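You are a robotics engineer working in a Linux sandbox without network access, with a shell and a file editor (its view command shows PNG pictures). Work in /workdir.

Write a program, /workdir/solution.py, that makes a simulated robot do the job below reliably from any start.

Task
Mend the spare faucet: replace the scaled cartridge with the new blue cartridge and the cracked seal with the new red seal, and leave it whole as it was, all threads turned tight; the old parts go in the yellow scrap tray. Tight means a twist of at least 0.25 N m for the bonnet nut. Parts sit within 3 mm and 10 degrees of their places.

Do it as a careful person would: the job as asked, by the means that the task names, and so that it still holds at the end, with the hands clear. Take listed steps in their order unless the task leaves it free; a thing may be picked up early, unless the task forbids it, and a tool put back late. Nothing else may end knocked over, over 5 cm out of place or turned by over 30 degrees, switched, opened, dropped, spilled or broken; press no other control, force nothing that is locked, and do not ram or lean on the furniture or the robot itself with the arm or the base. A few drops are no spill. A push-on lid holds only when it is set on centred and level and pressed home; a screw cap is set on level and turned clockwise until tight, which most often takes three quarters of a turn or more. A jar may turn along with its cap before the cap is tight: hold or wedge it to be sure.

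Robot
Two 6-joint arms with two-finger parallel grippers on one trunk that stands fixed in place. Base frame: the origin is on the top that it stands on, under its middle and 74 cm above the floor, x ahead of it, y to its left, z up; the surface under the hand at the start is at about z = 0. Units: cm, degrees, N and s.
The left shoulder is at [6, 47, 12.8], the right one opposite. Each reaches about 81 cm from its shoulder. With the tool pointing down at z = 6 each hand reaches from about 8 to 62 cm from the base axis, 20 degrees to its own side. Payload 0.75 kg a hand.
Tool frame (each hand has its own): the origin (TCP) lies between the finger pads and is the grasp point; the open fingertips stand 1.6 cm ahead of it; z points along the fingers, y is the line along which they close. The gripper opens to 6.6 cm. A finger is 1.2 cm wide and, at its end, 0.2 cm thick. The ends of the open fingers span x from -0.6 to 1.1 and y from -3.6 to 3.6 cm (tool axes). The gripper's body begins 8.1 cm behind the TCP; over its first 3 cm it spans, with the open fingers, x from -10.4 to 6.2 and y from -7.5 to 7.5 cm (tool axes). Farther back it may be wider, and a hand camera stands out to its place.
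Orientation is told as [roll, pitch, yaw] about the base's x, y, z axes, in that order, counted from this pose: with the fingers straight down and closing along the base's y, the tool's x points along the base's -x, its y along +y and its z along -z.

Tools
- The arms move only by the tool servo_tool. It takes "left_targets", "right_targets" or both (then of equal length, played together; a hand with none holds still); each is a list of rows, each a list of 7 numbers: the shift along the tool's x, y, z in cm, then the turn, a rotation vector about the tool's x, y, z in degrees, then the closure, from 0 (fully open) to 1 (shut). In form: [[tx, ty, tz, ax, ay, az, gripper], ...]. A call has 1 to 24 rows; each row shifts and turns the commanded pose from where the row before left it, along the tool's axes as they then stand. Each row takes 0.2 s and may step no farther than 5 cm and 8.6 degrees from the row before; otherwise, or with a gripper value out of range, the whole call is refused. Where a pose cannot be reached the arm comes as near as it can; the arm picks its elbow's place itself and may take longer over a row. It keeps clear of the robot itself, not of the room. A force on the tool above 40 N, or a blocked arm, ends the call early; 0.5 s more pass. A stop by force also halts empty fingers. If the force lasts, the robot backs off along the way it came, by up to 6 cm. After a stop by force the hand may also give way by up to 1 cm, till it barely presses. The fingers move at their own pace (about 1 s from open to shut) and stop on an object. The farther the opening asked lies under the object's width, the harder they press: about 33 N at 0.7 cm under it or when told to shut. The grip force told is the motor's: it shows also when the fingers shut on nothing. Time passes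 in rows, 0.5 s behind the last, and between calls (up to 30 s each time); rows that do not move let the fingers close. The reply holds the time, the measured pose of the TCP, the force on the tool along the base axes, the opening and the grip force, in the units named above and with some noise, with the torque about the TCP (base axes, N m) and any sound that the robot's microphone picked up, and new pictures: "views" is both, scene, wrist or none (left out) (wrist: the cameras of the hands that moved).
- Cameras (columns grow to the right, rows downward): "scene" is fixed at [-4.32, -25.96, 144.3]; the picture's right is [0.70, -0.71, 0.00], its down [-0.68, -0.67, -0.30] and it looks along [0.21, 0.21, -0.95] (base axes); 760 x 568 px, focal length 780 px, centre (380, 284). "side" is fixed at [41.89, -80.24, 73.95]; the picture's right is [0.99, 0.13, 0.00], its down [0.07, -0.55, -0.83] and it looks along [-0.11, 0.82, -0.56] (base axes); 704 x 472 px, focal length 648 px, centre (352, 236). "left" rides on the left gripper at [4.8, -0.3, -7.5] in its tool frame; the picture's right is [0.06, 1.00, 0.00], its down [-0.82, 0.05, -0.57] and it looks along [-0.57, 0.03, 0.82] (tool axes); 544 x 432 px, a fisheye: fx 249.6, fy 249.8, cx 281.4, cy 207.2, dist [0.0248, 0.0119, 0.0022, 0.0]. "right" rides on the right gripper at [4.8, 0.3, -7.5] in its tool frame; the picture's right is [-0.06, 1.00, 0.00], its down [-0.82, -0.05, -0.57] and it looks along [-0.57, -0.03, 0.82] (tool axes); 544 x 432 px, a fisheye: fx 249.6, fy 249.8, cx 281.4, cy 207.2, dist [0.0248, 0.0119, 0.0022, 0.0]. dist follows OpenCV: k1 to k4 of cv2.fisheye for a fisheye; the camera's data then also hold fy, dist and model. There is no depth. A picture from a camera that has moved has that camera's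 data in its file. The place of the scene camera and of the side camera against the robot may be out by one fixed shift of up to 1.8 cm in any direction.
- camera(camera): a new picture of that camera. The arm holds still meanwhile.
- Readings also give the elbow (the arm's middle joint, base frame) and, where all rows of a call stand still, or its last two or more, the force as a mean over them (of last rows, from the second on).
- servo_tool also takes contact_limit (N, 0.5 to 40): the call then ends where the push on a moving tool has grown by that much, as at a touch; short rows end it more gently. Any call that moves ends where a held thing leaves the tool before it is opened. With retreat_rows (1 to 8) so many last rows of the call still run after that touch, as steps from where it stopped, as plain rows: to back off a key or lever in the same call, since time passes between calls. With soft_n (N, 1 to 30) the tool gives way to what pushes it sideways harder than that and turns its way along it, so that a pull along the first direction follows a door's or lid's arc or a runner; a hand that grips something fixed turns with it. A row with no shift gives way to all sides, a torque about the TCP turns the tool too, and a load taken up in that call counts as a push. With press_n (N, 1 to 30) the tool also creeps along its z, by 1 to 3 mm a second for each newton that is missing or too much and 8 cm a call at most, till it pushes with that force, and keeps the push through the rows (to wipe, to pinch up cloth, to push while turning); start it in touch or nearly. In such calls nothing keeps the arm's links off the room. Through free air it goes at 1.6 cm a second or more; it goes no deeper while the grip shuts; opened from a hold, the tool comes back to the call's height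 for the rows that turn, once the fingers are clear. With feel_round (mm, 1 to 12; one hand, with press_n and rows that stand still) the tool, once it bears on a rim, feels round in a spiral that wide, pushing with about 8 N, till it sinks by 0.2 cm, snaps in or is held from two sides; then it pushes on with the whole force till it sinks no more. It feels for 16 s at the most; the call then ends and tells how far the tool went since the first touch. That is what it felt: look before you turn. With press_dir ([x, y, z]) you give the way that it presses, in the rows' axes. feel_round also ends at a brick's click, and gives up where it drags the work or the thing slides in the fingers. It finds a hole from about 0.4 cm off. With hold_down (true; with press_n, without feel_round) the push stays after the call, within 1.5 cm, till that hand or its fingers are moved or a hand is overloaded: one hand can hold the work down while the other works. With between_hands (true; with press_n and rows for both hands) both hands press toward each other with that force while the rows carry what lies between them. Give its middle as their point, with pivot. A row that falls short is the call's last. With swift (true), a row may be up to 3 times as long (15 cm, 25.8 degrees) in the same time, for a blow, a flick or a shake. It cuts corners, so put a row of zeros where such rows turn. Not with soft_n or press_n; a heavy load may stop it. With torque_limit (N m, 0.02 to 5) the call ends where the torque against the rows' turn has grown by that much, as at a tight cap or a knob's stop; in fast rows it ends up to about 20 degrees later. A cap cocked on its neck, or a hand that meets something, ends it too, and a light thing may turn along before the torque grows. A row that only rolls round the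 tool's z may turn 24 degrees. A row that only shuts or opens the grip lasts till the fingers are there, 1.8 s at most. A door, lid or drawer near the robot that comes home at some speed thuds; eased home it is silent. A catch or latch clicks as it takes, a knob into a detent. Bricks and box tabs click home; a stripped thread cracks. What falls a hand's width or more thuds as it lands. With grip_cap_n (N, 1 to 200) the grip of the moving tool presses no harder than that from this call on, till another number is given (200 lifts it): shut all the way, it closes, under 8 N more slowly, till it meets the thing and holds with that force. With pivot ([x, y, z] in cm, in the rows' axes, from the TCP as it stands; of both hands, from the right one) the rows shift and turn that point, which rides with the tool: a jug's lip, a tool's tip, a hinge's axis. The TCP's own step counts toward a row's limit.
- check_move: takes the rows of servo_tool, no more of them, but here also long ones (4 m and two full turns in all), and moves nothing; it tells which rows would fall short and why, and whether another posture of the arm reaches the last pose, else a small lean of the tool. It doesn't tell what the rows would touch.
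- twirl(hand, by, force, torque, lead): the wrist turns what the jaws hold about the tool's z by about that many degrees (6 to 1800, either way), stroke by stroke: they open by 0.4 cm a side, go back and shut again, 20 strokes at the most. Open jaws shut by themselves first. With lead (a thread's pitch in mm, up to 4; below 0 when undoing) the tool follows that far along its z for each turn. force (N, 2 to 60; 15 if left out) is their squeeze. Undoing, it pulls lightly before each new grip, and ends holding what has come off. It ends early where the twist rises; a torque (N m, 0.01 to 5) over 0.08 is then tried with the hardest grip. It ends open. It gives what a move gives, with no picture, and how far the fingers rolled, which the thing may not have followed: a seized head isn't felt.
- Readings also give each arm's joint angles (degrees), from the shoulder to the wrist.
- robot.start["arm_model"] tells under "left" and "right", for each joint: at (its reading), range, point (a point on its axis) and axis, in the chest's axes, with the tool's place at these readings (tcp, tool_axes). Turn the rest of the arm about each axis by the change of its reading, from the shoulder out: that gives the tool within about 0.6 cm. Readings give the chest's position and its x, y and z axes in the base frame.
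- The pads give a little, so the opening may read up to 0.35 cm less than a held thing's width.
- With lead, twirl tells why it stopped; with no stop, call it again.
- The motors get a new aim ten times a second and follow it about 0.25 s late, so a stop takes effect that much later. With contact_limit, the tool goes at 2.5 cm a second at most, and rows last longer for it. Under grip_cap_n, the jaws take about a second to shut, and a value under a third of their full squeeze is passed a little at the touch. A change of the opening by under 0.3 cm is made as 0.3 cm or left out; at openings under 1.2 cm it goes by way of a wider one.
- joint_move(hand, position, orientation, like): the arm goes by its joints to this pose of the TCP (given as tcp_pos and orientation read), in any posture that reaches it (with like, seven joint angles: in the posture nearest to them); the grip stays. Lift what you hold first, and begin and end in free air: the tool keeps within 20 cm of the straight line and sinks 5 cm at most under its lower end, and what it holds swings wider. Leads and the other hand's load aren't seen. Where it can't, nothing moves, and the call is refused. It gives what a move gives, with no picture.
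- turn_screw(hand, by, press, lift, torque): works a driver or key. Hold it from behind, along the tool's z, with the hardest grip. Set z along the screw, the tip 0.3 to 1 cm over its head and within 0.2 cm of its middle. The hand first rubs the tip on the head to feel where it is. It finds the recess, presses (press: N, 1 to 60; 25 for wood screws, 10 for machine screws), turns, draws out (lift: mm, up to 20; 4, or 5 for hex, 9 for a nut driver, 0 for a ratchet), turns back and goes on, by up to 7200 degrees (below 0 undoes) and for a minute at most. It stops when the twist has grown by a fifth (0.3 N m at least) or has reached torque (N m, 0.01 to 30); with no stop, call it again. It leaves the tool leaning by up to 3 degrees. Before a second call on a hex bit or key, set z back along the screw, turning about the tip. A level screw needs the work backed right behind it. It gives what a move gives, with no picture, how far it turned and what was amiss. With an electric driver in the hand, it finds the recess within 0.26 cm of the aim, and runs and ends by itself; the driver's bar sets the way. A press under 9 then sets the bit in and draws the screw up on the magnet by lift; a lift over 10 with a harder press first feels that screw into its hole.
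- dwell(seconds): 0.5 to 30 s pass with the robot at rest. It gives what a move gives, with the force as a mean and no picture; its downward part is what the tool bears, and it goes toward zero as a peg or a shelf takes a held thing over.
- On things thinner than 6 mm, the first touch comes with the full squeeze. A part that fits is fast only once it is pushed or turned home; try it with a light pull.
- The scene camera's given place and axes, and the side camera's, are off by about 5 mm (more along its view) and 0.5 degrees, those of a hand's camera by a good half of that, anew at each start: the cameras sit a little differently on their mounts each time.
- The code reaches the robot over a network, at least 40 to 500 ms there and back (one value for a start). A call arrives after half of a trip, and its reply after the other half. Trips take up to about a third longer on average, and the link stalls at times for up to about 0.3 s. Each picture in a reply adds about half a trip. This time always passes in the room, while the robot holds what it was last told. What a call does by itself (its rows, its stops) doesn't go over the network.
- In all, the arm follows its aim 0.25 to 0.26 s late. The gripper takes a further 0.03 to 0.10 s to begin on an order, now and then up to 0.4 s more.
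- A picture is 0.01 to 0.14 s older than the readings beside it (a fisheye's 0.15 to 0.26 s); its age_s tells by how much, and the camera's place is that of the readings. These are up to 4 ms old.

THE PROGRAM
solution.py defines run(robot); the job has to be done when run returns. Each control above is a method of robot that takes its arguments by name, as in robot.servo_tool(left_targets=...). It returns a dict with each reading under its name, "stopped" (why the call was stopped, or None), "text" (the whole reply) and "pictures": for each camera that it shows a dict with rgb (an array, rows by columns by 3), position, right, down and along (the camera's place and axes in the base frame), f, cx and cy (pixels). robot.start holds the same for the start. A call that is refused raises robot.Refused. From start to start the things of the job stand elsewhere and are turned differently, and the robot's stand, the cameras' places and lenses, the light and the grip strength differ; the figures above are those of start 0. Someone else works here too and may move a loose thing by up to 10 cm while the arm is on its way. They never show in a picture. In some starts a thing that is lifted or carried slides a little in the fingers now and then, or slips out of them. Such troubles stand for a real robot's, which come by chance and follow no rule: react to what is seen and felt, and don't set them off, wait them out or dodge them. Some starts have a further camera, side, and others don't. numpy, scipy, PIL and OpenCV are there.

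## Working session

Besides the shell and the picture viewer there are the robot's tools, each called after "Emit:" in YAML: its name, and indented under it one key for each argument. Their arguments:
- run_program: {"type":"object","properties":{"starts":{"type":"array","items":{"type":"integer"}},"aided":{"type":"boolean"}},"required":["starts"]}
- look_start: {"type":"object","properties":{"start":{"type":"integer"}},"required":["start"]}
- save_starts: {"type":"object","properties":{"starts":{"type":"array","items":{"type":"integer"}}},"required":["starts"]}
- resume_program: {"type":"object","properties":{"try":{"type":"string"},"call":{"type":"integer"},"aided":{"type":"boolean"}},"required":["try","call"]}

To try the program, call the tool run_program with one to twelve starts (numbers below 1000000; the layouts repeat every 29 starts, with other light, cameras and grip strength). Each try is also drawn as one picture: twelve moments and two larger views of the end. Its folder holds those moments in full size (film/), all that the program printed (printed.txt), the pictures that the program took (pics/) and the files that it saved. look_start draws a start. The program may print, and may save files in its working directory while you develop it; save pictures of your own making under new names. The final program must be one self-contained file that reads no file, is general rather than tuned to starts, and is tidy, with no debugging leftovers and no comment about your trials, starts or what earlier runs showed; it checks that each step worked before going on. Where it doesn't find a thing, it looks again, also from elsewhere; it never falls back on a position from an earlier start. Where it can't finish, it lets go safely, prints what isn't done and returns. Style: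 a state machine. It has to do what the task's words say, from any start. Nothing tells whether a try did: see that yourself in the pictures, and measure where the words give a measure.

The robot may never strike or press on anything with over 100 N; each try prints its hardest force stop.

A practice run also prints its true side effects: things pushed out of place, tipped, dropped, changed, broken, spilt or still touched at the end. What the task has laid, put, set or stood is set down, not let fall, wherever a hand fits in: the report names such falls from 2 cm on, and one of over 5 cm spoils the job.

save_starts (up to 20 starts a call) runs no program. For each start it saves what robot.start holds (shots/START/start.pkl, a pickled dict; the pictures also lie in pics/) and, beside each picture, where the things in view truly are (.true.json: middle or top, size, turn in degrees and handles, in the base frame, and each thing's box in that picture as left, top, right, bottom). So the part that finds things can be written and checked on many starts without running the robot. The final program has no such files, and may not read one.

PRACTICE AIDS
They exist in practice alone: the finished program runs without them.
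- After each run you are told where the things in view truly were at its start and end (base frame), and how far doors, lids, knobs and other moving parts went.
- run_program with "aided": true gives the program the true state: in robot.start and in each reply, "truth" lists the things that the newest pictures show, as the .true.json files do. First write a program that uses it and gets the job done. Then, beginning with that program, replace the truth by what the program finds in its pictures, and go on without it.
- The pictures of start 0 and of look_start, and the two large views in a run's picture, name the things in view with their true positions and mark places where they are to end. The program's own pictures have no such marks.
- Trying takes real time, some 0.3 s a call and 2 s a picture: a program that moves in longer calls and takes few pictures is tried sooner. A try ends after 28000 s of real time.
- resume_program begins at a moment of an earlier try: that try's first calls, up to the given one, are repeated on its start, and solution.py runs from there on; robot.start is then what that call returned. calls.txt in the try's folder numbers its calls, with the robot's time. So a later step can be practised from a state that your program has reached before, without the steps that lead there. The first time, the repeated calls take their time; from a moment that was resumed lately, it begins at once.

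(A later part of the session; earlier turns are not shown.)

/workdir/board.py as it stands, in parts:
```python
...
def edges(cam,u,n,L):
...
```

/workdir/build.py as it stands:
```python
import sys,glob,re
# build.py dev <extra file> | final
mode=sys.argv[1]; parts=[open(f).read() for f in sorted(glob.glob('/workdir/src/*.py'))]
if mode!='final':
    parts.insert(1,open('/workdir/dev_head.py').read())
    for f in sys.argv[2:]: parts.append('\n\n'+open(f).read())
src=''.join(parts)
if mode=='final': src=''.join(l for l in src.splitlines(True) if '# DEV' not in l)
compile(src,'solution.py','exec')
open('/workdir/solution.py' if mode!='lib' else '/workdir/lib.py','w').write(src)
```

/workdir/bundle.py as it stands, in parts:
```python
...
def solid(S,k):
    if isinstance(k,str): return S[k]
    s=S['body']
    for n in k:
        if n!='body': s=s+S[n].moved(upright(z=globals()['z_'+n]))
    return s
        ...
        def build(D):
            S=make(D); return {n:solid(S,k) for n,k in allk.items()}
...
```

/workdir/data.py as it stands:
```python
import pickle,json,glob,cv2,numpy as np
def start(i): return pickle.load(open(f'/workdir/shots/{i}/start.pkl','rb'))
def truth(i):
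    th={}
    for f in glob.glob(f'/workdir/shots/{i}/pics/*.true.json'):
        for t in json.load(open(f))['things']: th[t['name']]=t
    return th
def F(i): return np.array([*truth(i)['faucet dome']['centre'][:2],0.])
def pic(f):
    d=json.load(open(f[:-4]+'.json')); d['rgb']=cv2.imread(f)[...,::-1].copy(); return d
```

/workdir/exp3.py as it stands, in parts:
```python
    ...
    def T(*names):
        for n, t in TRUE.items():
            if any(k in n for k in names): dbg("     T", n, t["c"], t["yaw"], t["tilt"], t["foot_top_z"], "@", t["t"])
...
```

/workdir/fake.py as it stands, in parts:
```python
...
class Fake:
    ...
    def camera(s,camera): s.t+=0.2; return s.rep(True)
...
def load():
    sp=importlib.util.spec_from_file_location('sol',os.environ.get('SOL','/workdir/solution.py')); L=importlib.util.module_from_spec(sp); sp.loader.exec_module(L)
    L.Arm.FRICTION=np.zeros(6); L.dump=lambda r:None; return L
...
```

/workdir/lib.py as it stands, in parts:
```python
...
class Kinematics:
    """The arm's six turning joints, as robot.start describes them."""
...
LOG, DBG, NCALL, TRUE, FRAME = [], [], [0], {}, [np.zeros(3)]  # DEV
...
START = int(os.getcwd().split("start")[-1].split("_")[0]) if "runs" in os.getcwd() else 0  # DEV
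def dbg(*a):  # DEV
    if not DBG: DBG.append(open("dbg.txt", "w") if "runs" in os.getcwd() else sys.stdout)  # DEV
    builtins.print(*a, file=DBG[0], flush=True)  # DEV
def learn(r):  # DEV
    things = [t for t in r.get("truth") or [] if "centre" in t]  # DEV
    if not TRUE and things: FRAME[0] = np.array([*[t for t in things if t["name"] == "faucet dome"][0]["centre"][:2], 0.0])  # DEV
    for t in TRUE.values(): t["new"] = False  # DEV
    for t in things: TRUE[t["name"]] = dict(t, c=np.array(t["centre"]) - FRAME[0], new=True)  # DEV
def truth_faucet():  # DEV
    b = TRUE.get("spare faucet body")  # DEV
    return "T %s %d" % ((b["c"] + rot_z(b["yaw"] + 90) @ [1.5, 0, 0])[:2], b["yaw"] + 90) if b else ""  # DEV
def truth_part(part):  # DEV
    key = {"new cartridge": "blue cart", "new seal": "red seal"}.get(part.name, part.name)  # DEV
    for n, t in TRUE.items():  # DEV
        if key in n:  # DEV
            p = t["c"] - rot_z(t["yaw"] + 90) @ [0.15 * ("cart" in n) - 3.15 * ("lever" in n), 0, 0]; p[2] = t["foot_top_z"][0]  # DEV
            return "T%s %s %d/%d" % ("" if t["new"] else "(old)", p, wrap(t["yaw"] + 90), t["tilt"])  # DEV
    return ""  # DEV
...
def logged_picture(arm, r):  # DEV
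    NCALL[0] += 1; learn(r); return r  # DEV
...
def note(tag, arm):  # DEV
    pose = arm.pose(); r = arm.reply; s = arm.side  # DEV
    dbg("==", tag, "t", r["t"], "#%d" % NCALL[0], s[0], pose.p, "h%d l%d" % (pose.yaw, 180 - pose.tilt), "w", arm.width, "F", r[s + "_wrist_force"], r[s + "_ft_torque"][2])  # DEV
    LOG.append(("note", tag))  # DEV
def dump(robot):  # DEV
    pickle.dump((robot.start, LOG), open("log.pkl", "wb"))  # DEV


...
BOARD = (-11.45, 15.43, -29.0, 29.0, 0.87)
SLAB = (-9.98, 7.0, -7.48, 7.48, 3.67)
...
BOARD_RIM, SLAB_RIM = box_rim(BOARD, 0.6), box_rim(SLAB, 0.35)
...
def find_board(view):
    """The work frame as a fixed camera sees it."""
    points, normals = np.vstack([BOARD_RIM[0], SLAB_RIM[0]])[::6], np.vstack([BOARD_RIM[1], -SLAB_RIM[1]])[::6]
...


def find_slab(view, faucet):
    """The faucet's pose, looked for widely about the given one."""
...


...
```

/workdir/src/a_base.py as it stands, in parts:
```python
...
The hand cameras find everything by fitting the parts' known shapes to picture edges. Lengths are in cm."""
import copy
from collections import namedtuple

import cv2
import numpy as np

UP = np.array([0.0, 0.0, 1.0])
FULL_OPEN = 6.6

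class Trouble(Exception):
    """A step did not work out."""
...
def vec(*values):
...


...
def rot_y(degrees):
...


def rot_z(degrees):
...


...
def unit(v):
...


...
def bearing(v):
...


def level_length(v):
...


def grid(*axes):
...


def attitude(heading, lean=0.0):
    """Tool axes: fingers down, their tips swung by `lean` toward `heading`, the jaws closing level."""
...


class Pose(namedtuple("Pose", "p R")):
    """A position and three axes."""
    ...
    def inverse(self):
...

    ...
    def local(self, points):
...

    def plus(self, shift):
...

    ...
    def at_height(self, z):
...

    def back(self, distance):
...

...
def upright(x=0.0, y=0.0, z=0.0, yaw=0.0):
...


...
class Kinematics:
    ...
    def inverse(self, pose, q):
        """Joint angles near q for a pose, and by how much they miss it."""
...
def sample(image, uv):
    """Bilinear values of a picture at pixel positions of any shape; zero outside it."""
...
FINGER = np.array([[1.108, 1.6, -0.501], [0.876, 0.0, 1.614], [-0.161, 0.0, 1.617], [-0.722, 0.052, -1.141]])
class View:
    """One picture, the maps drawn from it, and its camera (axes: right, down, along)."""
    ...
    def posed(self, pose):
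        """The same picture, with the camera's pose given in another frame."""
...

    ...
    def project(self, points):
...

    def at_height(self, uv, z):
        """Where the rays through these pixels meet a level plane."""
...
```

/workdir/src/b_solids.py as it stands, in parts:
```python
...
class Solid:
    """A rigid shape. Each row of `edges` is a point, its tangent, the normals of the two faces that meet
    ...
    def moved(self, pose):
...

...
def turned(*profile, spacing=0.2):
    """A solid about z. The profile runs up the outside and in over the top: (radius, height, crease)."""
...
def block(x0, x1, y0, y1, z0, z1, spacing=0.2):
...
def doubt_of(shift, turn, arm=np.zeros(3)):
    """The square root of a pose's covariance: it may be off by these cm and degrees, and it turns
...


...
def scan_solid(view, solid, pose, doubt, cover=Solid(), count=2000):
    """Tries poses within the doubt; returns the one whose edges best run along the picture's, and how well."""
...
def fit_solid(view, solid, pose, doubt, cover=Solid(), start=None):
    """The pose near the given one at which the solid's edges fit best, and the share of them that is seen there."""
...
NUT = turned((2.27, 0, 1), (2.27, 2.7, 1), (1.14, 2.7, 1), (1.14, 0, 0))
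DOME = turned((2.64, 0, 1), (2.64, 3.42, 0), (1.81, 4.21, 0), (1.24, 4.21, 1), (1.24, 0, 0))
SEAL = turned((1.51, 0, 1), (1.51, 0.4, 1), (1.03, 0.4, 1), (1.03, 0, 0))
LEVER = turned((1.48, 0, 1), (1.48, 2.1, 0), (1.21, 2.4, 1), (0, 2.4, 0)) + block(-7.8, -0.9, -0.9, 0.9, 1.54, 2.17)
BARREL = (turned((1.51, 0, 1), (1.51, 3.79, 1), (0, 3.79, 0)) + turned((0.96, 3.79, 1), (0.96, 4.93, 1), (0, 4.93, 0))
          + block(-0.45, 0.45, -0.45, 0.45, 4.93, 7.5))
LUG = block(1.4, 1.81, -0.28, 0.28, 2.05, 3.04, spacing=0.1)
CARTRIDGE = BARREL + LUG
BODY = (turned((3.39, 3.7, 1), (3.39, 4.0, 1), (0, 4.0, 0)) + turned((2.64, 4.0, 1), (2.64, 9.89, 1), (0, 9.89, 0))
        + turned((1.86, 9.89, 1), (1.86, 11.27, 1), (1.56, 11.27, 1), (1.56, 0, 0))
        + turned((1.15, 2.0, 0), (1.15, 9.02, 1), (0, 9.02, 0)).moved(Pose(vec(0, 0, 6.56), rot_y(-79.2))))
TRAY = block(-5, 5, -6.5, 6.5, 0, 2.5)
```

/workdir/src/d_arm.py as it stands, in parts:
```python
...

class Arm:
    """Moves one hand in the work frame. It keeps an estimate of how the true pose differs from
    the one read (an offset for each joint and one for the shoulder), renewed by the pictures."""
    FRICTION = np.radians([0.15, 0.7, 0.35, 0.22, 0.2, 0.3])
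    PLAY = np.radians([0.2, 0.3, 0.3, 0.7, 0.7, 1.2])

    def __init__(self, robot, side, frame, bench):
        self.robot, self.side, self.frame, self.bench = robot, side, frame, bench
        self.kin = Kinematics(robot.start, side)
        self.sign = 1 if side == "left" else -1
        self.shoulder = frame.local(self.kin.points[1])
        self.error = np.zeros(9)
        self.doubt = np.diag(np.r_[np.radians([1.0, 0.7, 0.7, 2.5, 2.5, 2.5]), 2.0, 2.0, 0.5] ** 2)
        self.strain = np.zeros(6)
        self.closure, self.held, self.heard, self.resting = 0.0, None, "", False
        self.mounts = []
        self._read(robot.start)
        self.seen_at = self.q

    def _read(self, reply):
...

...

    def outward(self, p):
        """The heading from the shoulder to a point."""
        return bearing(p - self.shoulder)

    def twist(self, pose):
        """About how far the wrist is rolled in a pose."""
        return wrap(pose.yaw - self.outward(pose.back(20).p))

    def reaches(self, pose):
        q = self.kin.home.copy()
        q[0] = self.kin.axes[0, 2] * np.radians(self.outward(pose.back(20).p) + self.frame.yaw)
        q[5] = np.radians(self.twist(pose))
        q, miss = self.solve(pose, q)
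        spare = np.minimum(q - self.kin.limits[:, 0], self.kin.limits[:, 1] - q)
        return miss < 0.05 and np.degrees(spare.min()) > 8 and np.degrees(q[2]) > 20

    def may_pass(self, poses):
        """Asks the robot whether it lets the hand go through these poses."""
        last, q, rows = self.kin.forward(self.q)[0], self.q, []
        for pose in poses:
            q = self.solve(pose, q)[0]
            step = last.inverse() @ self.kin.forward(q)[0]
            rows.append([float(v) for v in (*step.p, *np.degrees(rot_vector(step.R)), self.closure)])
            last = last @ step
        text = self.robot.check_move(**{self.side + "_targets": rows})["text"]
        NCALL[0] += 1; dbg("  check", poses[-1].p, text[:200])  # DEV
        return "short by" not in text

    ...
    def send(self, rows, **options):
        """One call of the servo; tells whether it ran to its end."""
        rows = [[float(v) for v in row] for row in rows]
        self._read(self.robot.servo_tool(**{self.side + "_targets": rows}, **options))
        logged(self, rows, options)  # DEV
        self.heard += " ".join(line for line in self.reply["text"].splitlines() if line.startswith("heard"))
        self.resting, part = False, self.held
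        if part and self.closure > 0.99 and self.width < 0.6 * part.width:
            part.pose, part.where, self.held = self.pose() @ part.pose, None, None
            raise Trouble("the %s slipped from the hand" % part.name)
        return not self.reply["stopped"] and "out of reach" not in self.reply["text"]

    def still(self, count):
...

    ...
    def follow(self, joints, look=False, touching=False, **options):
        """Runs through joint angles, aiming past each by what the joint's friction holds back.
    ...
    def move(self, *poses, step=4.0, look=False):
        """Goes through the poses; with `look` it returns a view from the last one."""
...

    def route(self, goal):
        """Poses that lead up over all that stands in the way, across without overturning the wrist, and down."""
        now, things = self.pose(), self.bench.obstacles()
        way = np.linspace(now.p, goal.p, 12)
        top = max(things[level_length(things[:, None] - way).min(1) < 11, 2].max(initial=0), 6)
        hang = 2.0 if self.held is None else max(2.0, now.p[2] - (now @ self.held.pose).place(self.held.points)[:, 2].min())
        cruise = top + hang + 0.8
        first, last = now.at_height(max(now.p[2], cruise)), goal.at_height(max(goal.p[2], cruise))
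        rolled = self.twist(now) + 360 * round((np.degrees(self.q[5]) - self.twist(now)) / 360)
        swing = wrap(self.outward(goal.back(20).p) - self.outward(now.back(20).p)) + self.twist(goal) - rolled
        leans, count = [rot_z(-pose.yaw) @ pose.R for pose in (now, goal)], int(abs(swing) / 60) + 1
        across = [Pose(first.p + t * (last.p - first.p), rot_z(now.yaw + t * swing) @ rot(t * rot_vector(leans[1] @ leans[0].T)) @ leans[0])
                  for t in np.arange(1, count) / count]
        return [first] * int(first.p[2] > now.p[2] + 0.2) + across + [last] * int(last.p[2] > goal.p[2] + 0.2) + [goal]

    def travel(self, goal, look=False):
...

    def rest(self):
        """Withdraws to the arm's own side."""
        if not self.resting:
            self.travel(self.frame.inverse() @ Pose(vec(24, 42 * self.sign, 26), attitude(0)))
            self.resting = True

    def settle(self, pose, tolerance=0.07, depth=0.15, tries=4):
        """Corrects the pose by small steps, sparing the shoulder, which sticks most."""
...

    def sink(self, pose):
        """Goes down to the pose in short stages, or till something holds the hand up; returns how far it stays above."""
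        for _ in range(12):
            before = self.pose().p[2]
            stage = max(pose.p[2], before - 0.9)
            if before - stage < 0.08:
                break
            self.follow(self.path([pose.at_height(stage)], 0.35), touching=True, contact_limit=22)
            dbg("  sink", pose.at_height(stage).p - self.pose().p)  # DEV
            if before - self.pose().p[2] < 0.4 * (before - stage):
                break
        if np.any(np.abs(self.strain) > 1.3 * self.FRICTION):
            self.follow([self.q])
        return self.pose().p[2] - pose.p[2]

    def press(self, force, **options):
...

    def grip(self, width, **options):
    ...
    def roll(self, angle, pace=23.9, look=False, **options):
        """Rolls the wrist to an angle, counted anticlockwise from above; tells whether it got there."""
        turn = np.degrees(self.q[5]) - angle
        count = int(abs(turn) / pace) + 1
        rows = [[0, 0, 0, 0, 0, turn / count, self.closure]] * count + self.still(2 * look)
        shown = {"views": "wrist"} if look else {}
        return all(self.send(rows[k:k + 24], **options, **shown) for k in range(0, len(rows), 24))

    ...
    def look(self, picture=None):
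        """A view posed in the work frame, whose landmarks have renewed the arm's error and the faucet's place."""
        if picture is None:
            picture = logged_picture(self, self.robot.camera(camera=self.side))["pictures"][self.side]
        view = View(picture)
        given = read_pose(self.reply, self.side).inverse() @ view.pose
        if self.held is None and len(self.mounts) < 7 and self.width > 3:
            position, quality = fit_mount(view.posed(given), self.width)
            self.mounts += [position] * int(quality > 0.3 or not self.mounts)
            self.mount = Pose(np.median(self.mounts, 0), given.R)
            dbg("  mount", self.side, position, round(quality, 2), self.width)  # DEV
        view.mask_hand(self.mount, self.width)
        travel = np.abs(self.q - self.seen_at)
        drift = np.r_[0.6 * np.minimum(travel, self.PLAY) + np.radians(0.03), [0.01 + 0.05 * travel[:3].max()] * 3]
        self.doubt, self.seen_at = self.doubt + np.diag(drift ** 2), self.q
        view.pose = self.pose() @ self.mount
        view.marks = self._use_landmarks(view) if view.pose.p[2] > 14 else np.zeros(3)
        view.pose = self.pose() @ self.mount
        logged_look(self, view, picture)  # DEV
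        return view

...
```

```bash
cd /workdir; python3 - <<'E'
import data,numpy as np,lib as L
np.set_printoptions(precision=2,suppress=True)
st=data.start(0)
for s in ('left','right'):
    k=L.Kinematics(st,s); print(s,np.degrees(k.home),'\n',k.axes.T,'\n',np.degrees(k.limits).T,k.axes[5]@k.tool.R[:,2])
E
grep -a "out of reach" runs/*/dbg.txt | cut -c1-260 | head -5; python3 - <<'E'
import pickle
st,LOG=pickle.load(open('/workdir/runs/007_start3/log.pkl','rb'))
for e in LOG:
    if e[0]=='servo_tool':
        r=[x for x in e if isinstance(x,dict) and 'text' in x][0]
        if r['stopped']: print(repr(r['stopped'])); print(r['text']); break
E
```

```text
left [ 49.05  -1.56  75.86   0.   106.56  48.89] 
 [[ 0.    0.76  0.76 -0.63  0.76  0.01]
 [ 0.    0.66  0.66  0.73  0.66 -0.01]
 [-1.    0.    0.   -0.27  0.    1.  ]] 
 [[-175. -104.    2. -175. -105. -175.]
 [ 175.   70.  178.  175.  126.  175.]] -0.9999996699687543
right [  0.03 -19.09  90.87   0.06 108.88  -0.04] 
 [[ 0.   -0.   -0.    0.95 -0.   -0.01]
 [ 0.    1.    1.    0.    1.    0.  ]
 [ 1.    0.    0.    0.31  0.   -1.  ]] 
 [[-175. -104.    2. -175. -105. -175.]
 [ 175.   70.  178.  175.  126.  175.]] 0.9999996792578207
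runs/006_start1/dbg.txt:   TEXT ["left hand out of reach, approached as far as the arm can: row 1 (row 1: the arm would meet the robot's body; short by 1.7 cm and 1.0 degrees)", 'stops so far: 2, the hardest at 40 N']
runs/007_start5/dbg.txt:   TEXT ['left hand out of reach, approached as far as the arm can: row 7 (row 7: the arm would meet the other arm; short by 1.2 cm and 1.0 degrees)']
runs/007_start5/dbg.txt:   TEXT ['left hand out of reach, approached as far as the arm can: row 1 (row 1: the arm would meet the other arm; short by 1.7 cm and 2.0 degrees)']
runs/007_start5/dbg.txt:   TEXT ['left hand out of reach, approached as far as the arm can: row 1 (row 1: the arm would meet the other arm; short by 1.7 cm and 2.0 degrees)']
runs/007_start5/dbg.txt:   TEXT ['left hand out of reach, approached as far as the arm can: row 1 (row 1: the arm would meet the other arm; short by 1.6 cm and 2.0 degrees)']
'stopped in row 2 (left hand): the torque grew by the amount asked; the commanded pose is now the measured one'
t: 328.5
left_tcp_pos: [34.84, 4.87, 10.73]
left_orientation: [2.3, -0.8, 105.0]
left_wrist_force: [0.5, -0.7, -7.1]
left_ft_torque: [-0.11, -0.12, -0.37]
left_width: 4.9
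left_grip_force: 28.9
left_joint angles: [54.9, 34.3, 0.0, 62.6, 1.9, 84.7, 159.6]
left_elbow: [18.59, 29.21, 34.19]
right_tcp_pos: [28.98, -21.9, 22.61]
right_orientation: [-0.6, -22.5, 73.9]
right_wrist_force: [0.6, 0.4, -0.2]
right_ft_torque: [0.01, -0.03, -0.02]
right_width: 2.27
right_grip_force: 0.1
right_joint angles: [40.8, -16.2, 0.0, 110.4, 12.5, 66.9, -36.1]
right_elbow: [3.99, -48.69, 43.29]
left joints allow a turn about the tool's z of: [330.0, -10.0]
chest position: [-0.01, -0.0, 12.8]
chest axes: [[1.0, 0.0, -0.0001], [0.0, 1.0, 0.0], [0.0001, 0.0, 1.0]]
stopped in row 2 (left hand): the torque grew by the amount asked; the commanded pose is now the measured one
```

```bash
cd /workdir; cp -r src old/src_ctx3; python3 - <<'E'
import re
def sub(f,a,b,n=1):
    s=open(f).read(); assert s.count(a)>=1,(f,a); open(f,'w').write(s.replace(a,b) if n==0 else s.replace(a,b,n))
sub('src/a_base.py','import copy\nfrom collections import namedtuple\n\nimport cv2\nimport numpy as np\n','import copy\nimport re\nfrom collections import Counter, namedtuple\n\nimport cv2\nimport numpy as np\nfrom scipy.spatial import cKDTree\n')
sub('src/b_solids.py','''BARREL = (turned((1.51, 0, 1), (1.51, 3.79, 1), (0, 3.79, 0)) + turned((0.96, 3.79, 1), (0.96, 4.93, 1), (0, 4.93, 0))
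          + block(-0.45, 0.45, -0.45, 0.45, 4.93, 7.5))''','''CARTRIDGE = (turned((1.51, 0, 1), (1.51, 3.79, 1), (0, 3.79, 0)) + turned((0.96, 3.79, 1), (0.96, 4.93, 1), (0, 4.93, 0))
             + block(-0.45, 0.45, -0.45, 0.45, 4.93, 7.5))''')
sub('src/b_solids.py','CARTRIDGE = BARREL + LUG\n','')
f='src/d_arm.py'
sub(f,'''class Arm:
    """Moves''','''HAND_CORNERS = vec([0.9, 0, 1.6], [-0.2, 0, 1.6], [6.4, 0, -7.0], [-10.4, 0, -8.1])


def falls_short(text):
    return any(float(cm) > 1.0 or float(turn) > 3 for cm, turn in re.findall(r"short by ([\\d.]+) cm and ([\\d.]+) deg", text))


class Arm:
    """Moves''')
sub(f,'''        self.shoulder = frame.local(self.kin.points[1])
''','')
sub(f,'''        self.closure, self.held, self.heard, self.resting = 0.0, None, "", False
        self.mounts = []
        self._read(robot.start)
        self.seen_at = self.q
''','''        self.closure, self.held, self.held_width, self.heard = 0.0, None, 0.0, ""
        self.mounts = []
        self._read(robot.start)
        self.seen_at = self.q
''')
sub(f,'''    def outward(self, p):
        """The heading from the shoulder to a point."""
        return bearing(p - self.shoulder)

    def twist(self, pose):
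        """About how far the wrist is rolled in a pose."""
''','''    def shoulder(self):
        return self.frame.local(self.kin.points[1] + self.error[6:])

    def outward(self, p):
        """The heading from the shoulder to a point."""
        return bearing(p - self.shoulder())

    def rolled(self):
        """The wrist's roll, counted anticlockwise from above."""
        return self.sign * np.degrees(self.q[5])

    def twist(self, pose):
        """About how far the wrist is rolled in a pose."""
''')
sub(f,'''        q[5] = np.radians(self.twist(pose))
''','''        q[5] = self.sign * np.radians(self.twist(pose))
''')
sub(f,'''np.degrees(spare.min()) > 8 and np.degrees(q[2]) > 20''','''np.degrees(spare.min()) > 8 and np.degrees(q[2]) > 20 and np.degrees(q[4]) > 12''')
sub(f,'''text[:200])  # DEV
        return "short by" not in text''','''text[:300])  # DEV
        return not falls_short(text)''')
sub(f,'''        self.resting, part = False, self.held
        if part and self.closure > 0.99 and self.width < 0.6 * part.width:
            part.pose, part.where, self.held = self.pose() @ part.pose, None, None
            raise Trouble("the %s slipped from the hand" % part.name)
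        return not self.reply["stopped"] and "out of reach" not in self.reply["text"]
''','''        part, stopped = self.held, self.reply["stopped"] or ""
        if part and (self.width < 0.6 * self.held_width or "left the tool" in stopped):
            part.pose, part.where, self.held = self.pose() @ part.pose, None, None
            raise Trouble("the %s slipped from the hand" % part.name)
        return not stopped and not falls_short(self.reply["text"])
''')
sub(f,'''        top = max(things[level_length(things[:, None] - way).min(1) < 11, 2].max(initial=0), 6)
        hang = 2.0 if self.held is None else max(2.0, now.p[2] - (now @ self.held.pose).place(self.held.points)[:, 2].min())
        cruise = top + hang + 0.8
        first, last = now.at_height(max(now.p[2], cruise)), goal.at_height(max(goal.p[2], cruise))
        rolled = self.twist(now) + 360 * round((np.degrees(self.q[5]) - self.twist(now)) / 360)
''','''        load = np.vstack([HAND_CORNERS, self.held.pose.place(self.held.points)]) if self.held else HAND_CORNERS
        hang = -min((load @ pose.R[2]).min() for pose in (now, goal))
        cruise = things[level_length(things[:, None] - way).min(1) < 13, 2].max(initial=6) + hang + 0.8
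        first, last = now.at_height(max(now.p[2], cruise)), goal.at_height(max(goal.p[2], cruise))
        rolled = self.twist(now) + 360 * round((self.rolled() - self.twist(now)) / 360)
''')
sub(f,'''        if not self.resting:
            self.travel(self.frame.inverse() @ Pose(vec(24, 42 * self.sign, 26), attitude(0)))
            self.resting = True
''','''        now = self.frame @ self.pose()
        if now.p[1] * self.sign < 38 or now.p[2] < 22:
            self.travel(self.frame.inverse() @ Pose(vec(24, 42 * self.sign, 26), attitude(0)))
''')
sub(f,'''    def sink(self, pose):''','''    def sink(self, pose, stride=0.9):''')
sub(f,'''        for _ in range(12):
            before = self.pose().p[2]
            stage = max(pose.p[2], before - 0.9)''','''        for _ in range(14):
            before = self.pose().p[2]
            stage = max(pose.p[2], before - stride)''')
sub(f,'''        turn = np.degrees(self.q[5]) - angle
''','''        turn = self.rolled() - angle
''')
sub(f,'''        """Rolls the wrist to an angle, counted anticlockwise from above; tells whether it got there."""''','''        """Rolls the wrist to an angle; tells whether it got there."""''')
sub(f,'''            picture = logged_picture(self, self.robot.camera(camera=self.side))["pictures"][self.side]
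''','''            reply = self.robot.camera(camera=self.side)
            logged_picture(self, reply)  # DEV
            picture = reply["pictures"][self.side]
''')
E
cat > src/e_bench.py <<'E'


# ---------------------------------------------------------------- what is known about the things

PEGS = vec([-4, 24, 1.7], [-4, -24, 1.7])
TRAY_INSIDE = (-4.5, 4.5, -6.0, 6.0, 0.4)
PAD = vec(0.3, 0, 0.8)
TIP = FINGER[1] * [1, 0, 1]


def blueness(red, green, blue):
    return (blue - np.maximum(red, 0.5 * (red + green))) / (blue + 30)


def redness(red, green, blue):
    return (red - green - np.abs(green - blue)) / (red + 30)


def inside(box, X, margin=0.0):
    return (np.minimum(X[..., 0] - box[0], box[1] - X[..., 0]) > margin) & (np.minimum(X[..., 1] - box[2], box[3] - X[..., 1]) > margin)


class Part:
    """A thing of the job. `where` is "faucet", "hand", "loose" or None while it is not found, and `pose` counts
    from the faucet, the tool or the work frame accordingly. The point `pad` of the tool takes it `hold` above its
    foot, where it is `width` wide. It must be centred over the faucet from the height `entry` down, has gone in
    when its foot is under `sunk`, and is home at `seat`."""

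    def __init__(self, name, solid, width=0.0, hold=0.0, seat=0.0, sunk=0.0, entry=0.0, symmetry=0, tint=None, pad=PAD, squeeze=200):
        self.name, self.solid, self.width, self.hold, self.pad, self.squeeze = name, solid, width, hold, pad, squeeze
        self.seat, self.sunk, self.entry, self.symmetry, self.tint = seat, sunk, entry, symmetry, tint
        self.points = solid.edges[np.unique(np.round(solid.edges[:, :3] / 0.8), axis=0, return_index=True)[1], :3]
        self.height, self.radius = solid.edges[:, 2].max(), level_length(solid.edges[0])
        self.opening = float(np.clip(width + 1.4, 3.4, FULL_OPEN))
        self.where, self.pose = (None, None) if tint or not seat else ("faucet", upright(z=seat))

    def bulk(self, carrier=upright()):
        return Solid(bulk=self.solid.bulk).moved(carrier @ self.pose)

    def grasp(self, heading, lean):
        """A tool pose in the part's own frame."""
        R = attitude(heading, lean)
        return Pose(UP * self.hold - R @ self.pad, R)

    def stance(self):
        """How it stands on a level top: the lever tips onto its handle."""
        return Pose(vec(0, 0, 0.28), rot_y(-11)) if self.solid is LEVER else upright()


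class Bench:
    """Keeps the places of the faucet and the parts, and finds them in views."""

    def __init__(self):
        self.faucet, self.nudge = upright(), np.zeros(3)
        self.lever = Part("lever", LEVER, 2.8, 1.3, 14.6, 15.3, 15.95, symmetry=360)
        self.dome = Part("dome", DOME, 5.2, 2.5, 9.9, 10.6, 13.0)
        self.nut = Part("bonnet nut", NUT, 4.4, 1.45, 10.3, 11.15, 12.7)
        self.old_seal = Part("cracked seal", SEAL, 2.9, 0.08, 12.27, pad=TIP - [0.15, 0, 0], squeeze=10)
        self.old_cartridge = Part("scaled cartridge", CARTRIDGE, 0.9, 6.6, 8.45, symmetry=90)
        self.cartridge = Part("new cartridge", CARTRIDGE, 0.9, 6.6, 8.45, 8.85, 11.3, symmetry=90, tint=blueness)
        self.seal = Part("new seal", SEAL, 2.9, 0.2, 12.27, 12.7, 13.4, tint=redness, pad=vec(0.45, 0, 1.3), squeeze=10)
        self.tray = Part("tray", TRAY, symmetry=180)
        self.parts = [self.lever, self.dome, self.nut, self.old_seal, self.old_cartridge, self.cartridge, self.seal, self.tray]

    def at(self, where, but=None):
        return [part for part in self.parts if part.where == where and part is not but]

    def axis(self):
        """The faucet's pose as the last close view showed it."""
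        return self.faucet.plus(self.nudge)

    def pose_of(self, part):
        return self.axis() @ part.pose if part.where == "faucet" else part.pose

    def column(self):
        return sum((part.solid.moved(part.pose) for part in self.at("faucet")), BODY)

    def top(self):
        return self.column().edges[:, 2].max()

    def loose_bulk(self, but=None):
        return sum((part.bulk() for part in self.at("loose", but) if part is not self.tray), Solid())

    def faucet_bulk(self, but=None):
        body = Solid(bulk=BODY.bulk + [lambda X: (np.abs(X - [-1.5, 0, 2.2]) < [8.4, 7.4, 1.4]).all(-1)])
        return sum((part.bulk(self.axis()) for part in self.at("faucet", but)), body.moved(self.axis()))

    def obstacles(self, but=None):
        """Points on everything that stands up from the board."""
        points = [self.faucet.place(np.vstack([BODY.edges[::29, :3], SLAB_RIM[0][::2]])), PEGS + 0.6 * UP]
        return np.vstack(points + [self.pose_of(part).place(part.points) for part in self.at("faucet", but) + self.at("loose", but)])

    def in_tray(self, p, margin=0.0):
        return self.tray.pose is not None and inside(TRAY_INSIDE, self.tray.pose.local(p), margin)

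    def ground(self, p, part):
        """The height of what the part would stand on here."""
        if part is not self.tray and inside(SLAB, self.faucet.local(p)):
            return SLAB[4]
        if part is not self.tray and self.in_tray(p):
            return self.tray.pose.p[2] + TRAY_INSIDE[4]
        if part is self.seal and level_length(PEGS - p).min() < 1.2:
            return PEGS[0, 2]
        return BOARD[4] * inside(BOARD, p)

    def board_spots(self, sign):
        spots = grid(np.arange(-9, 13.1, 1.5), sign * np.arange(10, 27.1, 1.4), [BOARD[4]])
        return [p for p in spots if not self.in_tray(p, -1) and not inside(SLAB, self.faucet.local(p))]

    def tray_spots(self):
        return list(self.tray.pose.place(grid(np.arange(-2, 2.1, 1.0), np.arange(-3.5, 3.6, 1.0), [TRAY_INSIDE[4]])))

    # ---- sighting things that are about where they were

    def sight_faucet(self, view, cover=Solid()):
        """Tells whether the faucet shows where the landmarks put it; else it is looked for all round."""
        pose, share = fit_solid(view, self.column(), self.faucet, doubt_of([0.15, 0.15, 0.12], [0.1, 0.1, 0.4]), cover)
        shift, slab_seen = pose.p - self.faucet.p, view.marks[1:].sum() > 20
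        dbg("  faucet %.2f" % share, self.faucet.p[:2], "%.1f" % self.faucet.yaw, "shift", shift, truth_faucet())  # DEV
        if share > 0.33:
            self.nudge = shift * (0.5 if slab_seen else 1.0)
        elif not slab_seen:
            faucet, quality = find_slab(view, self.faucet)
            dbg("  SLAB search", faucet.p, faucet.yaw, quality)  # DEV
            if quality > 0.25:
                self.faucet, self.nudge = faucet, np.zeros(3)
            return False
        return True

    def sight_loose(self, view, part, slack=0.5):
        cover = self.loose_bulk(part) + self.faucet_bulk()
        turn = vec(0.3, 0.3, 4.0) if part.pose.tilt < 5 else vec(1.5, 1.5, 4.0)
        pose, share = fit_solid(view, part.solid, part.pose, doubt_of([slack, slack, 0.2], turn), cover)
        dbg("  loose", part.name, "%.2f" % share, pose.p, "%.0f/%.0f" % (pose.yaw, pose.tilt), "moved", pose.p - part.pose.p, truth_part(part))  # DEV
        if share > 0.33:
            part.pose = pose
        return share > 0.33

    def sight_held(self, view, arm):
        part, tool = arm.held, arm.pose()
        doubt = doubt_of([0.12, 0.05, 0.12], [0.8, 2.0, 1.0], part.pose.p - part.pad)
        cover = Solid(bulk=self.faucet_bulk().bulk).moved(tool.inverse())
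        pose, share = fit_solid(view.posed(arm.mount), part.solid, part.pose, doubt, cover)
        if share < 0.5:
            slid = fit_solid(view.posed(arm.mount), part.solid, part.pose, doubt * [4, 1, 4, 1, 5, 2], cover)
            pose, share = slid if slid[1] > share + 0.08 else (pose, share)
        dbg("  held", part.name, "%.2f" % share, (tool @ pose).p, "tilt %.1f" % (tool @ pose).tilt, "slid", pose.p - part.pose.p, truth_part(part))  # DEV
        if share > 0.28:
            part.pose = pose

    def sight_lug(self, view, pose):
        """Seen from the side, how much more clearly a cartridge's lug shows along the pose's x than against it."""
        cover = self.faucet_bulk() + Solid(bulk=CARTRIDGE.bulk).moved(pose)
        doubt = doubt_of([0.02] * 3, [0.1, 0.1, 1.5])
        along, against = (scan_solid(view, LUG, pose @ upright(yaw=yaw), doubt, cover, 200)[1] for yaw in (0, 180))
        dbg("  lug %.2f %.2f yaw %.0f" % (along, against, pose.yaw), truth_part(self.cartridge))  # DEV
        return along - against

    def gauge(self, view, part, low, high, cover=Solid(), slack=1.0):
        """The height of a part's foot on the faucet's axis, and how well it shows there."""
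        axis, cover = self.axis(), cover + self.faucet_bulk(part)
        doubt = doubt_of([0.06 * slack, 0.06 * slack, 0.2], [slack, slack, 1.5 * slack])
        fits = [fit_solid(view, part.solid, axis @ upright(z=z), doubt, cover) for z in np.arange(low, high + 0.3, 0.6)]
        pose, share = max(fits, key=lambda fit: fit[1])
        dbg("  gauge", part.name, "%.2f" % share, axis.local(pose.p), "tilt %.1f" % pose.tilt, truth_part(part))  # DEV
        return axis.local(pose.p)[2], share

    # ---- searching

    def stances(self, part, p, fallen):
        """The ways a part may stand, or lie, with its middle over p."""
        p = vec(p[0], p[1], self.ground(p, part))
        if fallen:
            turns = [rot_z(yaw) @ rot_y(90) for yaw in range(0, 360, 15)]
            return [Pose(p + part.radius * UP - R[:, 2] * min(part.height / 2, 2.0), R) for R in turns]
        return [upright(*p, yaw) @ part.stance() for yaw in range(0, part.symmetry or 1, 15)]

    def tinted_spots(self, views, part):
        """Where small patches of the part's colour show in the views, the clearest first."""
        xs, ys, window = np.arange(-32, 22, 0.4), np.arange(-72, 34, 0.4), np.ones((13, 13), np.uint8)
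        cells, total = grid(xs, ys, [2.3]).reshape(len(xs), len(ys), 3), 0
        for view in views:
            tint = np.maximum(part.tint(*cv2.split(view.soft)) - 0.03, 0) * view.clear
            strength = sample(tint, view.project(cells))
            total = total + cv2.GaussianBlur(strength, (0, 0), 3.0) - 3 * cv2.GaussianBlur(strength, (0, 0), 12.0)
        peaks = (total == cv2.dilate(total, window)) & (total > 0.008) & inside((-32, BOARD[1] + 1, -48, 14), cells)
        dbg("  spots", part.name, np.sort(total[peaks])[::-1][:4], cells[peaks][np.argsort(-total[peaks])[:1]], truth_part(part))  # DEV
        return list(cells[peaks][np.argsort(-total[peaks])[:3]])

    def search(self, view, part, centre, radius):
        """Tries the part all round a place; returns the best pose and the share of its edges seen there."""
        cover, doubt = self.loose_bulk(part) + self.faucet_bulk(), doubt_of([0.9, 0.9, 0.2], [0.3, 0.3, 6.0])
        around, fits = grid(*[np.arange(-12, 12.1, 2.0)] * 2, [0]), []
        for fallen in (False, True)[:1 + (part.height > part.radius and part.solid is not LEVER)]:
            poses = [pose for shift in around[level_length(around) <= radius] for pose in self.stances(part, centre + shift, fallen)]
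            scans = sorted((scan_solid(view, part.solid, pose, doubt, cover, 400) for pose in poses), key=lambda scan: -scan[1])
            fits += [fit_solid(view, part.solid, pose, doubt_of([0.3, 0.3, 0.2], [0.3, 0.3, 5.0]), cover) for pose, _ in scans[:6]]
            dbg("  SEARCH", part.name, radius, fallen, *["%.2f %s %.0f" % (s, p.p, p.yaw) for p, s in sorted(fits[-6:], key=lambda f: -f[1])[:2]], truth_part(part))  # DEV
            if max(share for _, share in fits) > 0.55:
                break
        return max(fits, key=lambda fit: fit[1])

    def sight_tray(self, view, anew=False):
        """Tells whether the tray shows; with `anew` it is first looked for all round by its colour."""
        if anew:
            pose, quality = find_tray(view)
            dbg("  TRAY", pose.p, pose.yaw, quality)  # DEV
            if quality < 0.3:
                return False
            self.tray.where, self.tray.pose = "loose", pose.at_height(self.ground(pose.p, self.tray))
        return self.sight_loose(view, self.tray) or anew
E
cat > src/f_hand.py <<'E'


# ---------------------------------------------------------------- handling the parts

def clearance(tool, opening, things):
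    """How far the points stay from the hand, taken as boxes (x from, x to, half width, z from, z to)."""
    half = opening / 2
    x0, x1, wide, z0, z1 = vec([-0.5, 1.0, half + 0.8, 0.6, 1.6], [-0.8, 1.2, half + 1.8, -0.9, 0.6],
                               [-1.5, 1.8, half + 3.0, -2.8, -0.9], [-2.5, 2.5, half + 4.2, -8.1, -2.8],
                               [2.5, 6.4, 2.2, -8.1, -7.0], [-10.4, 6.2, 7.5, -18.0, -8.1]).T
    x, y, z = tool.local(things[level_length(things - tool.p) < 16]).T[..., None]
    gaps = np.maximum([np.maximum(x0 - x, x - x1), np.abs(y) - wide, np.maximum(z0 - z, z - z1)], 0)
    return np.sqrt((gaps ** 2).sum(0).min(initial=99))


class Hand(Arm):
    """An arm that finds, takes, sets down and fits parts."""

    def lean(self):
        """How far the tool has to lean to reach over the faucet."""
        return float(np.clip(20 + 1.8 * (level_length(self.bench.faucet.p - self.shoulder()) - 55), 20, 36))

    def facing(self):
        return self.outward(self.bench.faucet.p) - self.bench.faucet.yaw

    def hover(self, tool):
        return next((tool.back(distance) for distance in (8.5, 6.5) if self.reaches(tool.back(distance))), tool.back(4.5))

    def choose(self, options, opening, but=None, merits=None):
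        """Each option is a list of tool poses. Returns the index of the one with the most room and the least twist
        among those that the arm can reach, or None."""
        things = self.bench.obstacles(but)
        rooms = np.array([min(clearance(tool, opening, things) for tool in tools) for tools in options])
        twists = np.array([sum(abs(self.twist(tool)) for tool in tools) for tools in options])
        ranks = np.minimum(rooms, 1.5) - 0.005 * twists + (0 if merits is None else np.array(merits))
        refusals = 0
        for k in np.argsort(-ranks):
            if rooms[k] > 0.1 and refusals < 10 and all(self.reaches(tool) for tool in options[k]):
                if self.may_pass(self.route(options[k][0])):
                    dbg("  chose", k, "of", len(options), "room %.1f twist %.0f" % (rooms[k], twists[k]))  # DEV
                    return k
                refusals += 1
        return None

    # ---- looking

    def overlook(self, p, distance, turn=0):
        """A view down onto a place."""
        tools = [Pose(vec(p[0], p[1], 2), attitude(self.outward(p) + turn + swing, lean)).back(distance + more)
                 for more in (0, 5, 10) for lean in (10, 25, 40) for swing in (0, -30, 30, -60, 60)]
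        k = self.choose([[tool] for tool in tools], FULL_OPEN + 3, merits=-0.1 * np.arange(len(tools)))
        if k is None:
            raise Trouble("the %s hand gets no view of %s" % (self.side, np.round(p[:2])))
        return self.travel(tools[k], look=True)

    def over_faucet(self):
        """A view of the faucet from close above."""
        tool = self.bench.axis() @ Pose(UP * 16, attitude(self.facing(), self.lean()))
        view = self.travel(tool.back(4), look=True)
        self.renew(view)
        return view

    def renew(self, view):
        """Sights the held part and the faucet."""
        if self.held:
            self.bench.sight_held(view, self)
        if not self.bench.sight_faucet(view, self.held.bulk(self.pose()) if self.held else Solid()):
            raise Trouble("the faucet is not seen where it was")

    def find(self, part):
        """Looks for a part where it was last, then round about from two sides, then over this hand's side of the bench."""
        bench, last = self.bench, [part.pose.p] if part.pose else []
        note("find " + part.name, self)  # DEV
        self.closure = 0.0
        if last and level_length(last[0] - bench.faucet.p) < 7:
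            foot, share = bench.gauge(self.over_faucet(), part, part.seat, bench.top(), slack=3.0)
            if share > 0.4:
                part.where, part.pose = "faucet", upright(z=foot)
                return
        if last and self.confirm(part, last[0]):
            return
        areas = [vec(x, y * self.sign, 0) for x, y in ((0, 18), (-14, 20), (-4, 34), (-14, 0), (8, 0), (0, -16))]
        for centre, turn in [(p, turn) for p in last for turn in (-40, 40)] + [(p, 0) for p in areas]:
            view = self.overlook(centre, 22, turn)
            leads = bench.tinted_spots([view], part) if part.tint else []
            if any(self.confirm(part, lead) for lead in leads):
                return
            pose, share = bench.search(view, part, centre, 12)
            if share > 0.3 and self.confirm(part, pose.place(UP * min(part.height / 2, 2.0))):
                return
        raise Trouble("the %s is not to be found" % part.name)

    def confirm(self, part, p):
        pose, share = self.bench.search(self.overlook(p, 9 + part.height), part, p, 3)
        if share > 0.4:
            part.where, part.pose = "loose", pose
        return share > 0.4

    def find_tray(self):
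        tray = self.bench.tray
        for centre, turn in [(tray.pose.p, turn) for turn in (0, 50) if tray.pose] + [(vec(x, 20, 0), 0) for x in (6, -6)]:
            if self.bench.sight_tray(self.overlook(centre, 19, turn), anew=True):
                return
        raise Trouble("the tray is not to be found")

    def find_lug(self, part):
        """Looks at a standing cartridge from two sides till its lug stands out, and turns the part's pose to it."""
        votes = {}
        for yaw in (0, 90):
            tools = [part.pose @ part.grasp(yaw + heading, lean).back(distance)
                     for distance in (3.5, 6) for lean in (25, 15) for heading in (90, 270)]
            k = self.choose([[tool] for tool in tools], part.opening, part, -0.3 * np.arange(len(tools)))
            if k is not None:
                self.closure = 1 - part.opening / FULL_OPEN
                view = self.travel(tools[k], look=True)
                self.sight(view, part)
                vote = self.bench.sight_lug(view, part.pose @ upright(yaw=yaw))
                votes[yaw + 180 * (vote < 0)] = abs(vote)
                if abs(vote) > 0.35:
                    break
        part.pose = part.pose @ upright(yaw=max(votes, key=votes.get, default=0))

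    def sight(self, view, part):
        """Renews the place of a part that the hand is making for."""
        if part.where == "faucet":
            self.renew(view)
        elif not self.bench.sight_loose(view, part):
            part.where = None
            raise Trouble("the %s is not where it was" % part.name)

    # ---- taking and setting down

    def choose_grasp(self, part, grasps):
        tools = [self.bench.pose_of(part) @ grasp for grasp in grasps]
        k = self.choose([[tool, tool.back(4.5)] for tool in tools], part.opening, part)
        return None if k is None else grasps[k]

    def approach(self, part, grasp):
        """Brings the open hand to a grasp, sighting the part twice on the way."""
        self.closure = 1 - part.opening / FULL_OPEN
        self.sight(self.travel(self.hover(self.bench.pose_of(part) @ grasp), look=True), part)
        self.sight(self.move((self.bench.pose_of(part) @ grasp).back(2.8), look=True), part)
        self.move(self.bench.pose_of(part) @ grasp, step=1.0)
        self.settle(self.bench.pose_of(part) @ grasp, 0.12)

    def seize(self, part, grasp, width=None):
        """Shuts the hand and tells whether it holds the part."""
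        pose = self.pose().inverse() @ self.bench.pose_of(part)
        self.grip(0, grip_cap_n=part.squeeze)
        note("seized " + part.name, self)  # DEV
        if abs(self.width + 0.1 - (width or part.width)) > 0.5:
            self.grip(part.opening)
            return False
        nominal = grasp.inverse()
        part.where, part.pose = "hand", nominal.plus((pose.p - nominal.p) * [1, 0, 1])
        self.held, self.held_width = part, self.width
        return True

    def take(self, part, grasp, width=None):
        if grasp is None:
            raise Trouble("the %s hand cannot get at the %s" % (self.side, part.name))
        self.approach(part, grasp)
        if not self.seize(part, grasp, width):
            part.where, part.pose = None, self.bench.pose_of(part)
            self.move(self.pose().back(4))
            raise Trouble("the %s was missed" % part.name)

    def carried(self):
        return self.pose() @ self.held.pose

    def raise_by(self, height, step=0.7):
        view = self.move(self.pose().plus(height * UP), step=step, look=True)
        self.bench.sight_held(view, self)
        return view

    def pull_off(self):
        """Draws the held part straight up off the faucet."""
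        self.raise_by(self.bench.top() + 1.0 - self.carried().p[2])
        note("pulled off", self)  # DEV

    def release(self, where):
        """Opens the hand; the part stays on the faucet or loose."""
        part, pose, self.held = self.held, self.carried(), None
        part.where, part.pose = where, upright(z=self.bench.axis().local(pose.p)[2]) if where == "faucet" else pose
        self.grip(part.opening)

    def put(self, spots, next_grasp=None):
        """Stands the held part on the best of the spots, turned so that `next_grasp` can be made there."""
        part, bench = self.held, self.bench
        held, things = part.pose.inverse(), cKDTree(bench.obstacles()[:, :2])
        others = [other.pose.p for other in bench.at("loose")] or [bench.faucet.p]
        places, merits = [], []
        for p in spots:
            for swing in range(-90, 91, 30):
                turned_away = 180 * (held.R[:, 2] @ attitude(held.yaw)[:, 0] > 0.3)
                place = upright(*p, self.outward(p) + swing + turned_away - (next_grasp or held).yaw) @ part.stance()
                points = place.place(part.points)
                room = things.query(points[:, :2])[0].min()
                if room > 0.6 and (bench.in_tray(p) or inside(BOARD, points, 0.3).all()):
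                    places.append(place)
                    merits.append(0.5 * min(room, 2.0) + 0.04 * min(level_length(np.array(others) - p).min(), 12))
        options = [[place @ grasp for grasp in (held, next_grasp) if grasp] for place in places]
        k = self.choose(options, part.opening, merits=merits) if places else None
        if k is None:
            raise Trouble("there is no room to set the %s down" % part.name)
        place, in_tray = places[k], bench.in_tray(places[k].p)
        view = self.travel((place @ held).plus(7 * UP), look=True)
        bench.sight_held(view, self)
        if in_tray:
            place = bench.tray.pose.inverse() @ place
            if not bench.sight_tray(view):
                raise Trouble("the tray is not where it was")
            place = bench.tray.pose @ place
        tool = place @ part.pose.inverse()
        self.move(tool.plus(0.9 * UP), step=2.0)
        self.settle(tool.plus(0.9 * UP), 0.25, 0.4, tries=2)
        if self.sink(tool.plus(-0.4 * UP), 0.65) > 1.1:
            raise Trouble("the %s does not come down on its spot" % part.name)
        note("down " + part.name, self)  # DEV
        self.release("loose")
        part.pose = place.plus((part.pose.p - place.p) * [1, 1, 0])
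        if not bench.sight_loose(self.move(self.pose().back(5), step=2.0, look=True), part, 0.3):
            part.where = None

    # ---- fitting

    def fitting(self, foot):
        """The tool's pose that holds the part upright on the faucet's axis, with its foot at this height."""
        held = self.held.pose.inverse()
        return self.bench.axis() @ upright(z=foot, yaw=0 if self.held.symmetry else self.facing() - held.yaw) @ held

    def foot(self):
        """The height of the held part's foot on the faucet, by a new view."""
        self.renew(self.look())
        return self.bench.axis().local(self.carried().p)[2]

    def centre(self, foot, tolerance):
        self.renew(self.move(self.fitting(foot), step=1.2, look=True))
        for _ in range(3):
            miss = self.bench.axis().local(self.carried().p)
            dbg("  centre", foot, miss)  # DEV
            if level_length(miss) < tolerance:
                break
            self.settle(self.fitting(foot), 0.6 * tolerance, 0.2, tries=3)
            self.renew(self.look())

    def fit(self):
        """Lowers the held part onto the faucet till it has gone in."""
        part, clear = self.held, self.bench.top() + 0.7
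        aside = self.fitting(clear + 0.5)
        self.renew(self.travel(aside.plus(4 * unit((self.shoulder() - aside.p) * [1, 1, 0])), look=True))
        if part.entry + 1.0 < clear:
            self.centre(clear, 0.2)
        self.centre(part.entry + 0.45, 0.08)
        self.sink(self.fitting(part.sunk - 0.9))
        note("sunk " + part.name, self)  # DEV
        for options in (dict(force=8), dict(force=12, feel_round=4), None):
            if self.foot() < part.sunk:
                return
            if options:
                self.press(**options)
                note("pressed %s" % options, self)  # DEV
        raise Trouble("the %s does not go onto the faucet" % part.name)

    def tamp(self, part, opening, force):
        """Presses a part home from above with the fingertips."""
        R = attitude(self.facing(), self.lean())

        def touching():
            return self.bench.axis() @ Pose(UP * (part.pose.p[2] + part.height) - R @ TIP, R)

        self.renew(self.move(self.pose().at_height(touching().p[2] + 1.5), touching().plus(1.2 * UP), step=1.5, look=True))
        self.grip(opening, grip_cap_n=200)
        self.settle(touching().plus(0.5 * UP), 0.1, 0.25)
        self.sink(touching().plus(-0.2 * UP))
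        self.press(force)
        note("tamped %s %d" % (part.name, force), self)  # DEV
        self.move(self.pose().plus(2 * UP), step=0.7)
        self.closure = 0.0

    def seated(self, part):
        """Backs off, and tells whether the part shows at its seat."""
        foot, share = self.bench.gauge(self.over_faucet(), part, part.seat, part.sunk + 0.6)
        if share > 0.3:
            part.pose = upright(z=foot)
        return abs(foot - part.seat) < 0.25 if share > 0.3 else None

    # ---- turning the nut

    def above_nut(self):
        """Poses from which the hand comes down round the nut, straightening as it goes."""
        return [self.bench.axis() @ Pose(UP * z, attitude(self.facing(), lean)) for z, lean in ((18.5, 15), (15.0, 4), (12.6, 0))]

    def enter_nut(self):
        self.closure = 1 - self.bench.nut.opening / FULL_OPEN
        self.renew(self.travel(self.above_nut()[0], look=True))
        self.move(*self.above_nut()[1:], step=1.5)

    def leave_nut(self):
        self.grip(self.bench.nut.opening)
        self.roll(0)
        self.move(*self.above_nut()[1::-1], step=1.5)

    def regrip_nut(self, angle):
        """Opens, rolls the wrist to the angle, centres it and grips anew; returns the height of the nut's foot."""
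        nut = self.bench.nut
        if self.closure > 0.99:
            self.grip(nut.opening)
        if not self.roll(angle, look=True):
            raise Trouble("the hand does not roll freely round the nut")
        view = self.look(self.reply["pictures"][self.side])
        self.renew(view)
        foot, share = self.bench.gauge(view, nut, nut.pose.p[2], nut.pose.p[2])
        if share > 0.3:
            nut.pose = upright(z=foot)
        self.settle(Pose(self.above_nut()[2].p, attitude(self.pose().yaw)), 0.1, 0.3, tries=2)
        if abs(self.grip(0, grip_cap_n=200) + 0.1 - nut.width) > 0.5:
            raise Trouble("the nut is not between the fingers")
        note("regripped", self)  # DEV
        return nut.pose.p[2]
E
cat > src/g_job.py <<'E'


# ---------------------------------------------------------------- the job as a state machine

class Job:
    """Each state is a method that returns the next one's name, or raises Trouble and is entered again."""
    STEPS = {"survey": "find the faucet", "lever_off": "take the lever off", "dome_off": "take the dome off",
             "undo_nut": "undo the bonnet nut", "nut_off": "take the nut off", "scrap_seal": "scrap the cracked seal",
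             "scrap_cartridge": "scrap the scaled cartridge", "ready_cartridge": "get the new cartridge ready",
             "fit_cartridge": "fit the new cartridge", "fit_seal": "fit the new seal", "nut_on": "put the nut on",
             "tighten_nut": "tighten the nut", "dome_on": "put the dome on", "lever_on": "put the lever on",
             "check": "check the work"}
    STROKE = 165

    def __init__(self, robot):
        self.robot, self.bench, self.hands, self.visits = robot, Bench(), {}, Counter()

    def use(self, side=None):
        """The hand on that side, or else the one nearer to the faucet; the other one withdraws."""
        left, right = (level_length(self.bench.faucet.p - self.hands[s].shoulder()) for s in ("left", "right"))
        side = side or ("right" if right < left - 4 else "left")
        self.hands["right" if side == "left" else "left"].rest()
        return self.hands[side]

    def survey(self):
        bench, pictures = self.bench, self.robot.start["pictures"]
        if self.visits["survey"] > 1:
            pictures = {name: self.robot.camera(camera=name)["pictures"][name] for name in pictures}
        fixed = [View(pictures[name]) for name in ("scene", "side") if name in pictures]
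        frame, quality = find_board(fixed[0])
        if quality < 0.5 and len(fixed) > 1:
            frame, quality = find_board(fixed[1])
        dbg("board", frame.p, frame.yaw, quality)  # DEV
        self.hands = self.hands or {side: Hand(self.robot, side, frame, bench) for side in ("left", "right")}
        if quality < 0.4:
            for hand in self.hands.values():
                hand.frame = upright(30)
                hand.rest()
            raise Trouble("the board with the faucet is not to be found")
        views = [view.posed(frame.inverse() @ view.pose) for view in fixed]
        for side, hand in self.hands.items():
            hand.frame = frame
            views.append(hand.look(pictures[side]))
        bench.sight_tray(views[-2], anew=True) or bench.sight_tray(views[0], anew=True)
        for part in (bench.cartridge, bench.seal):
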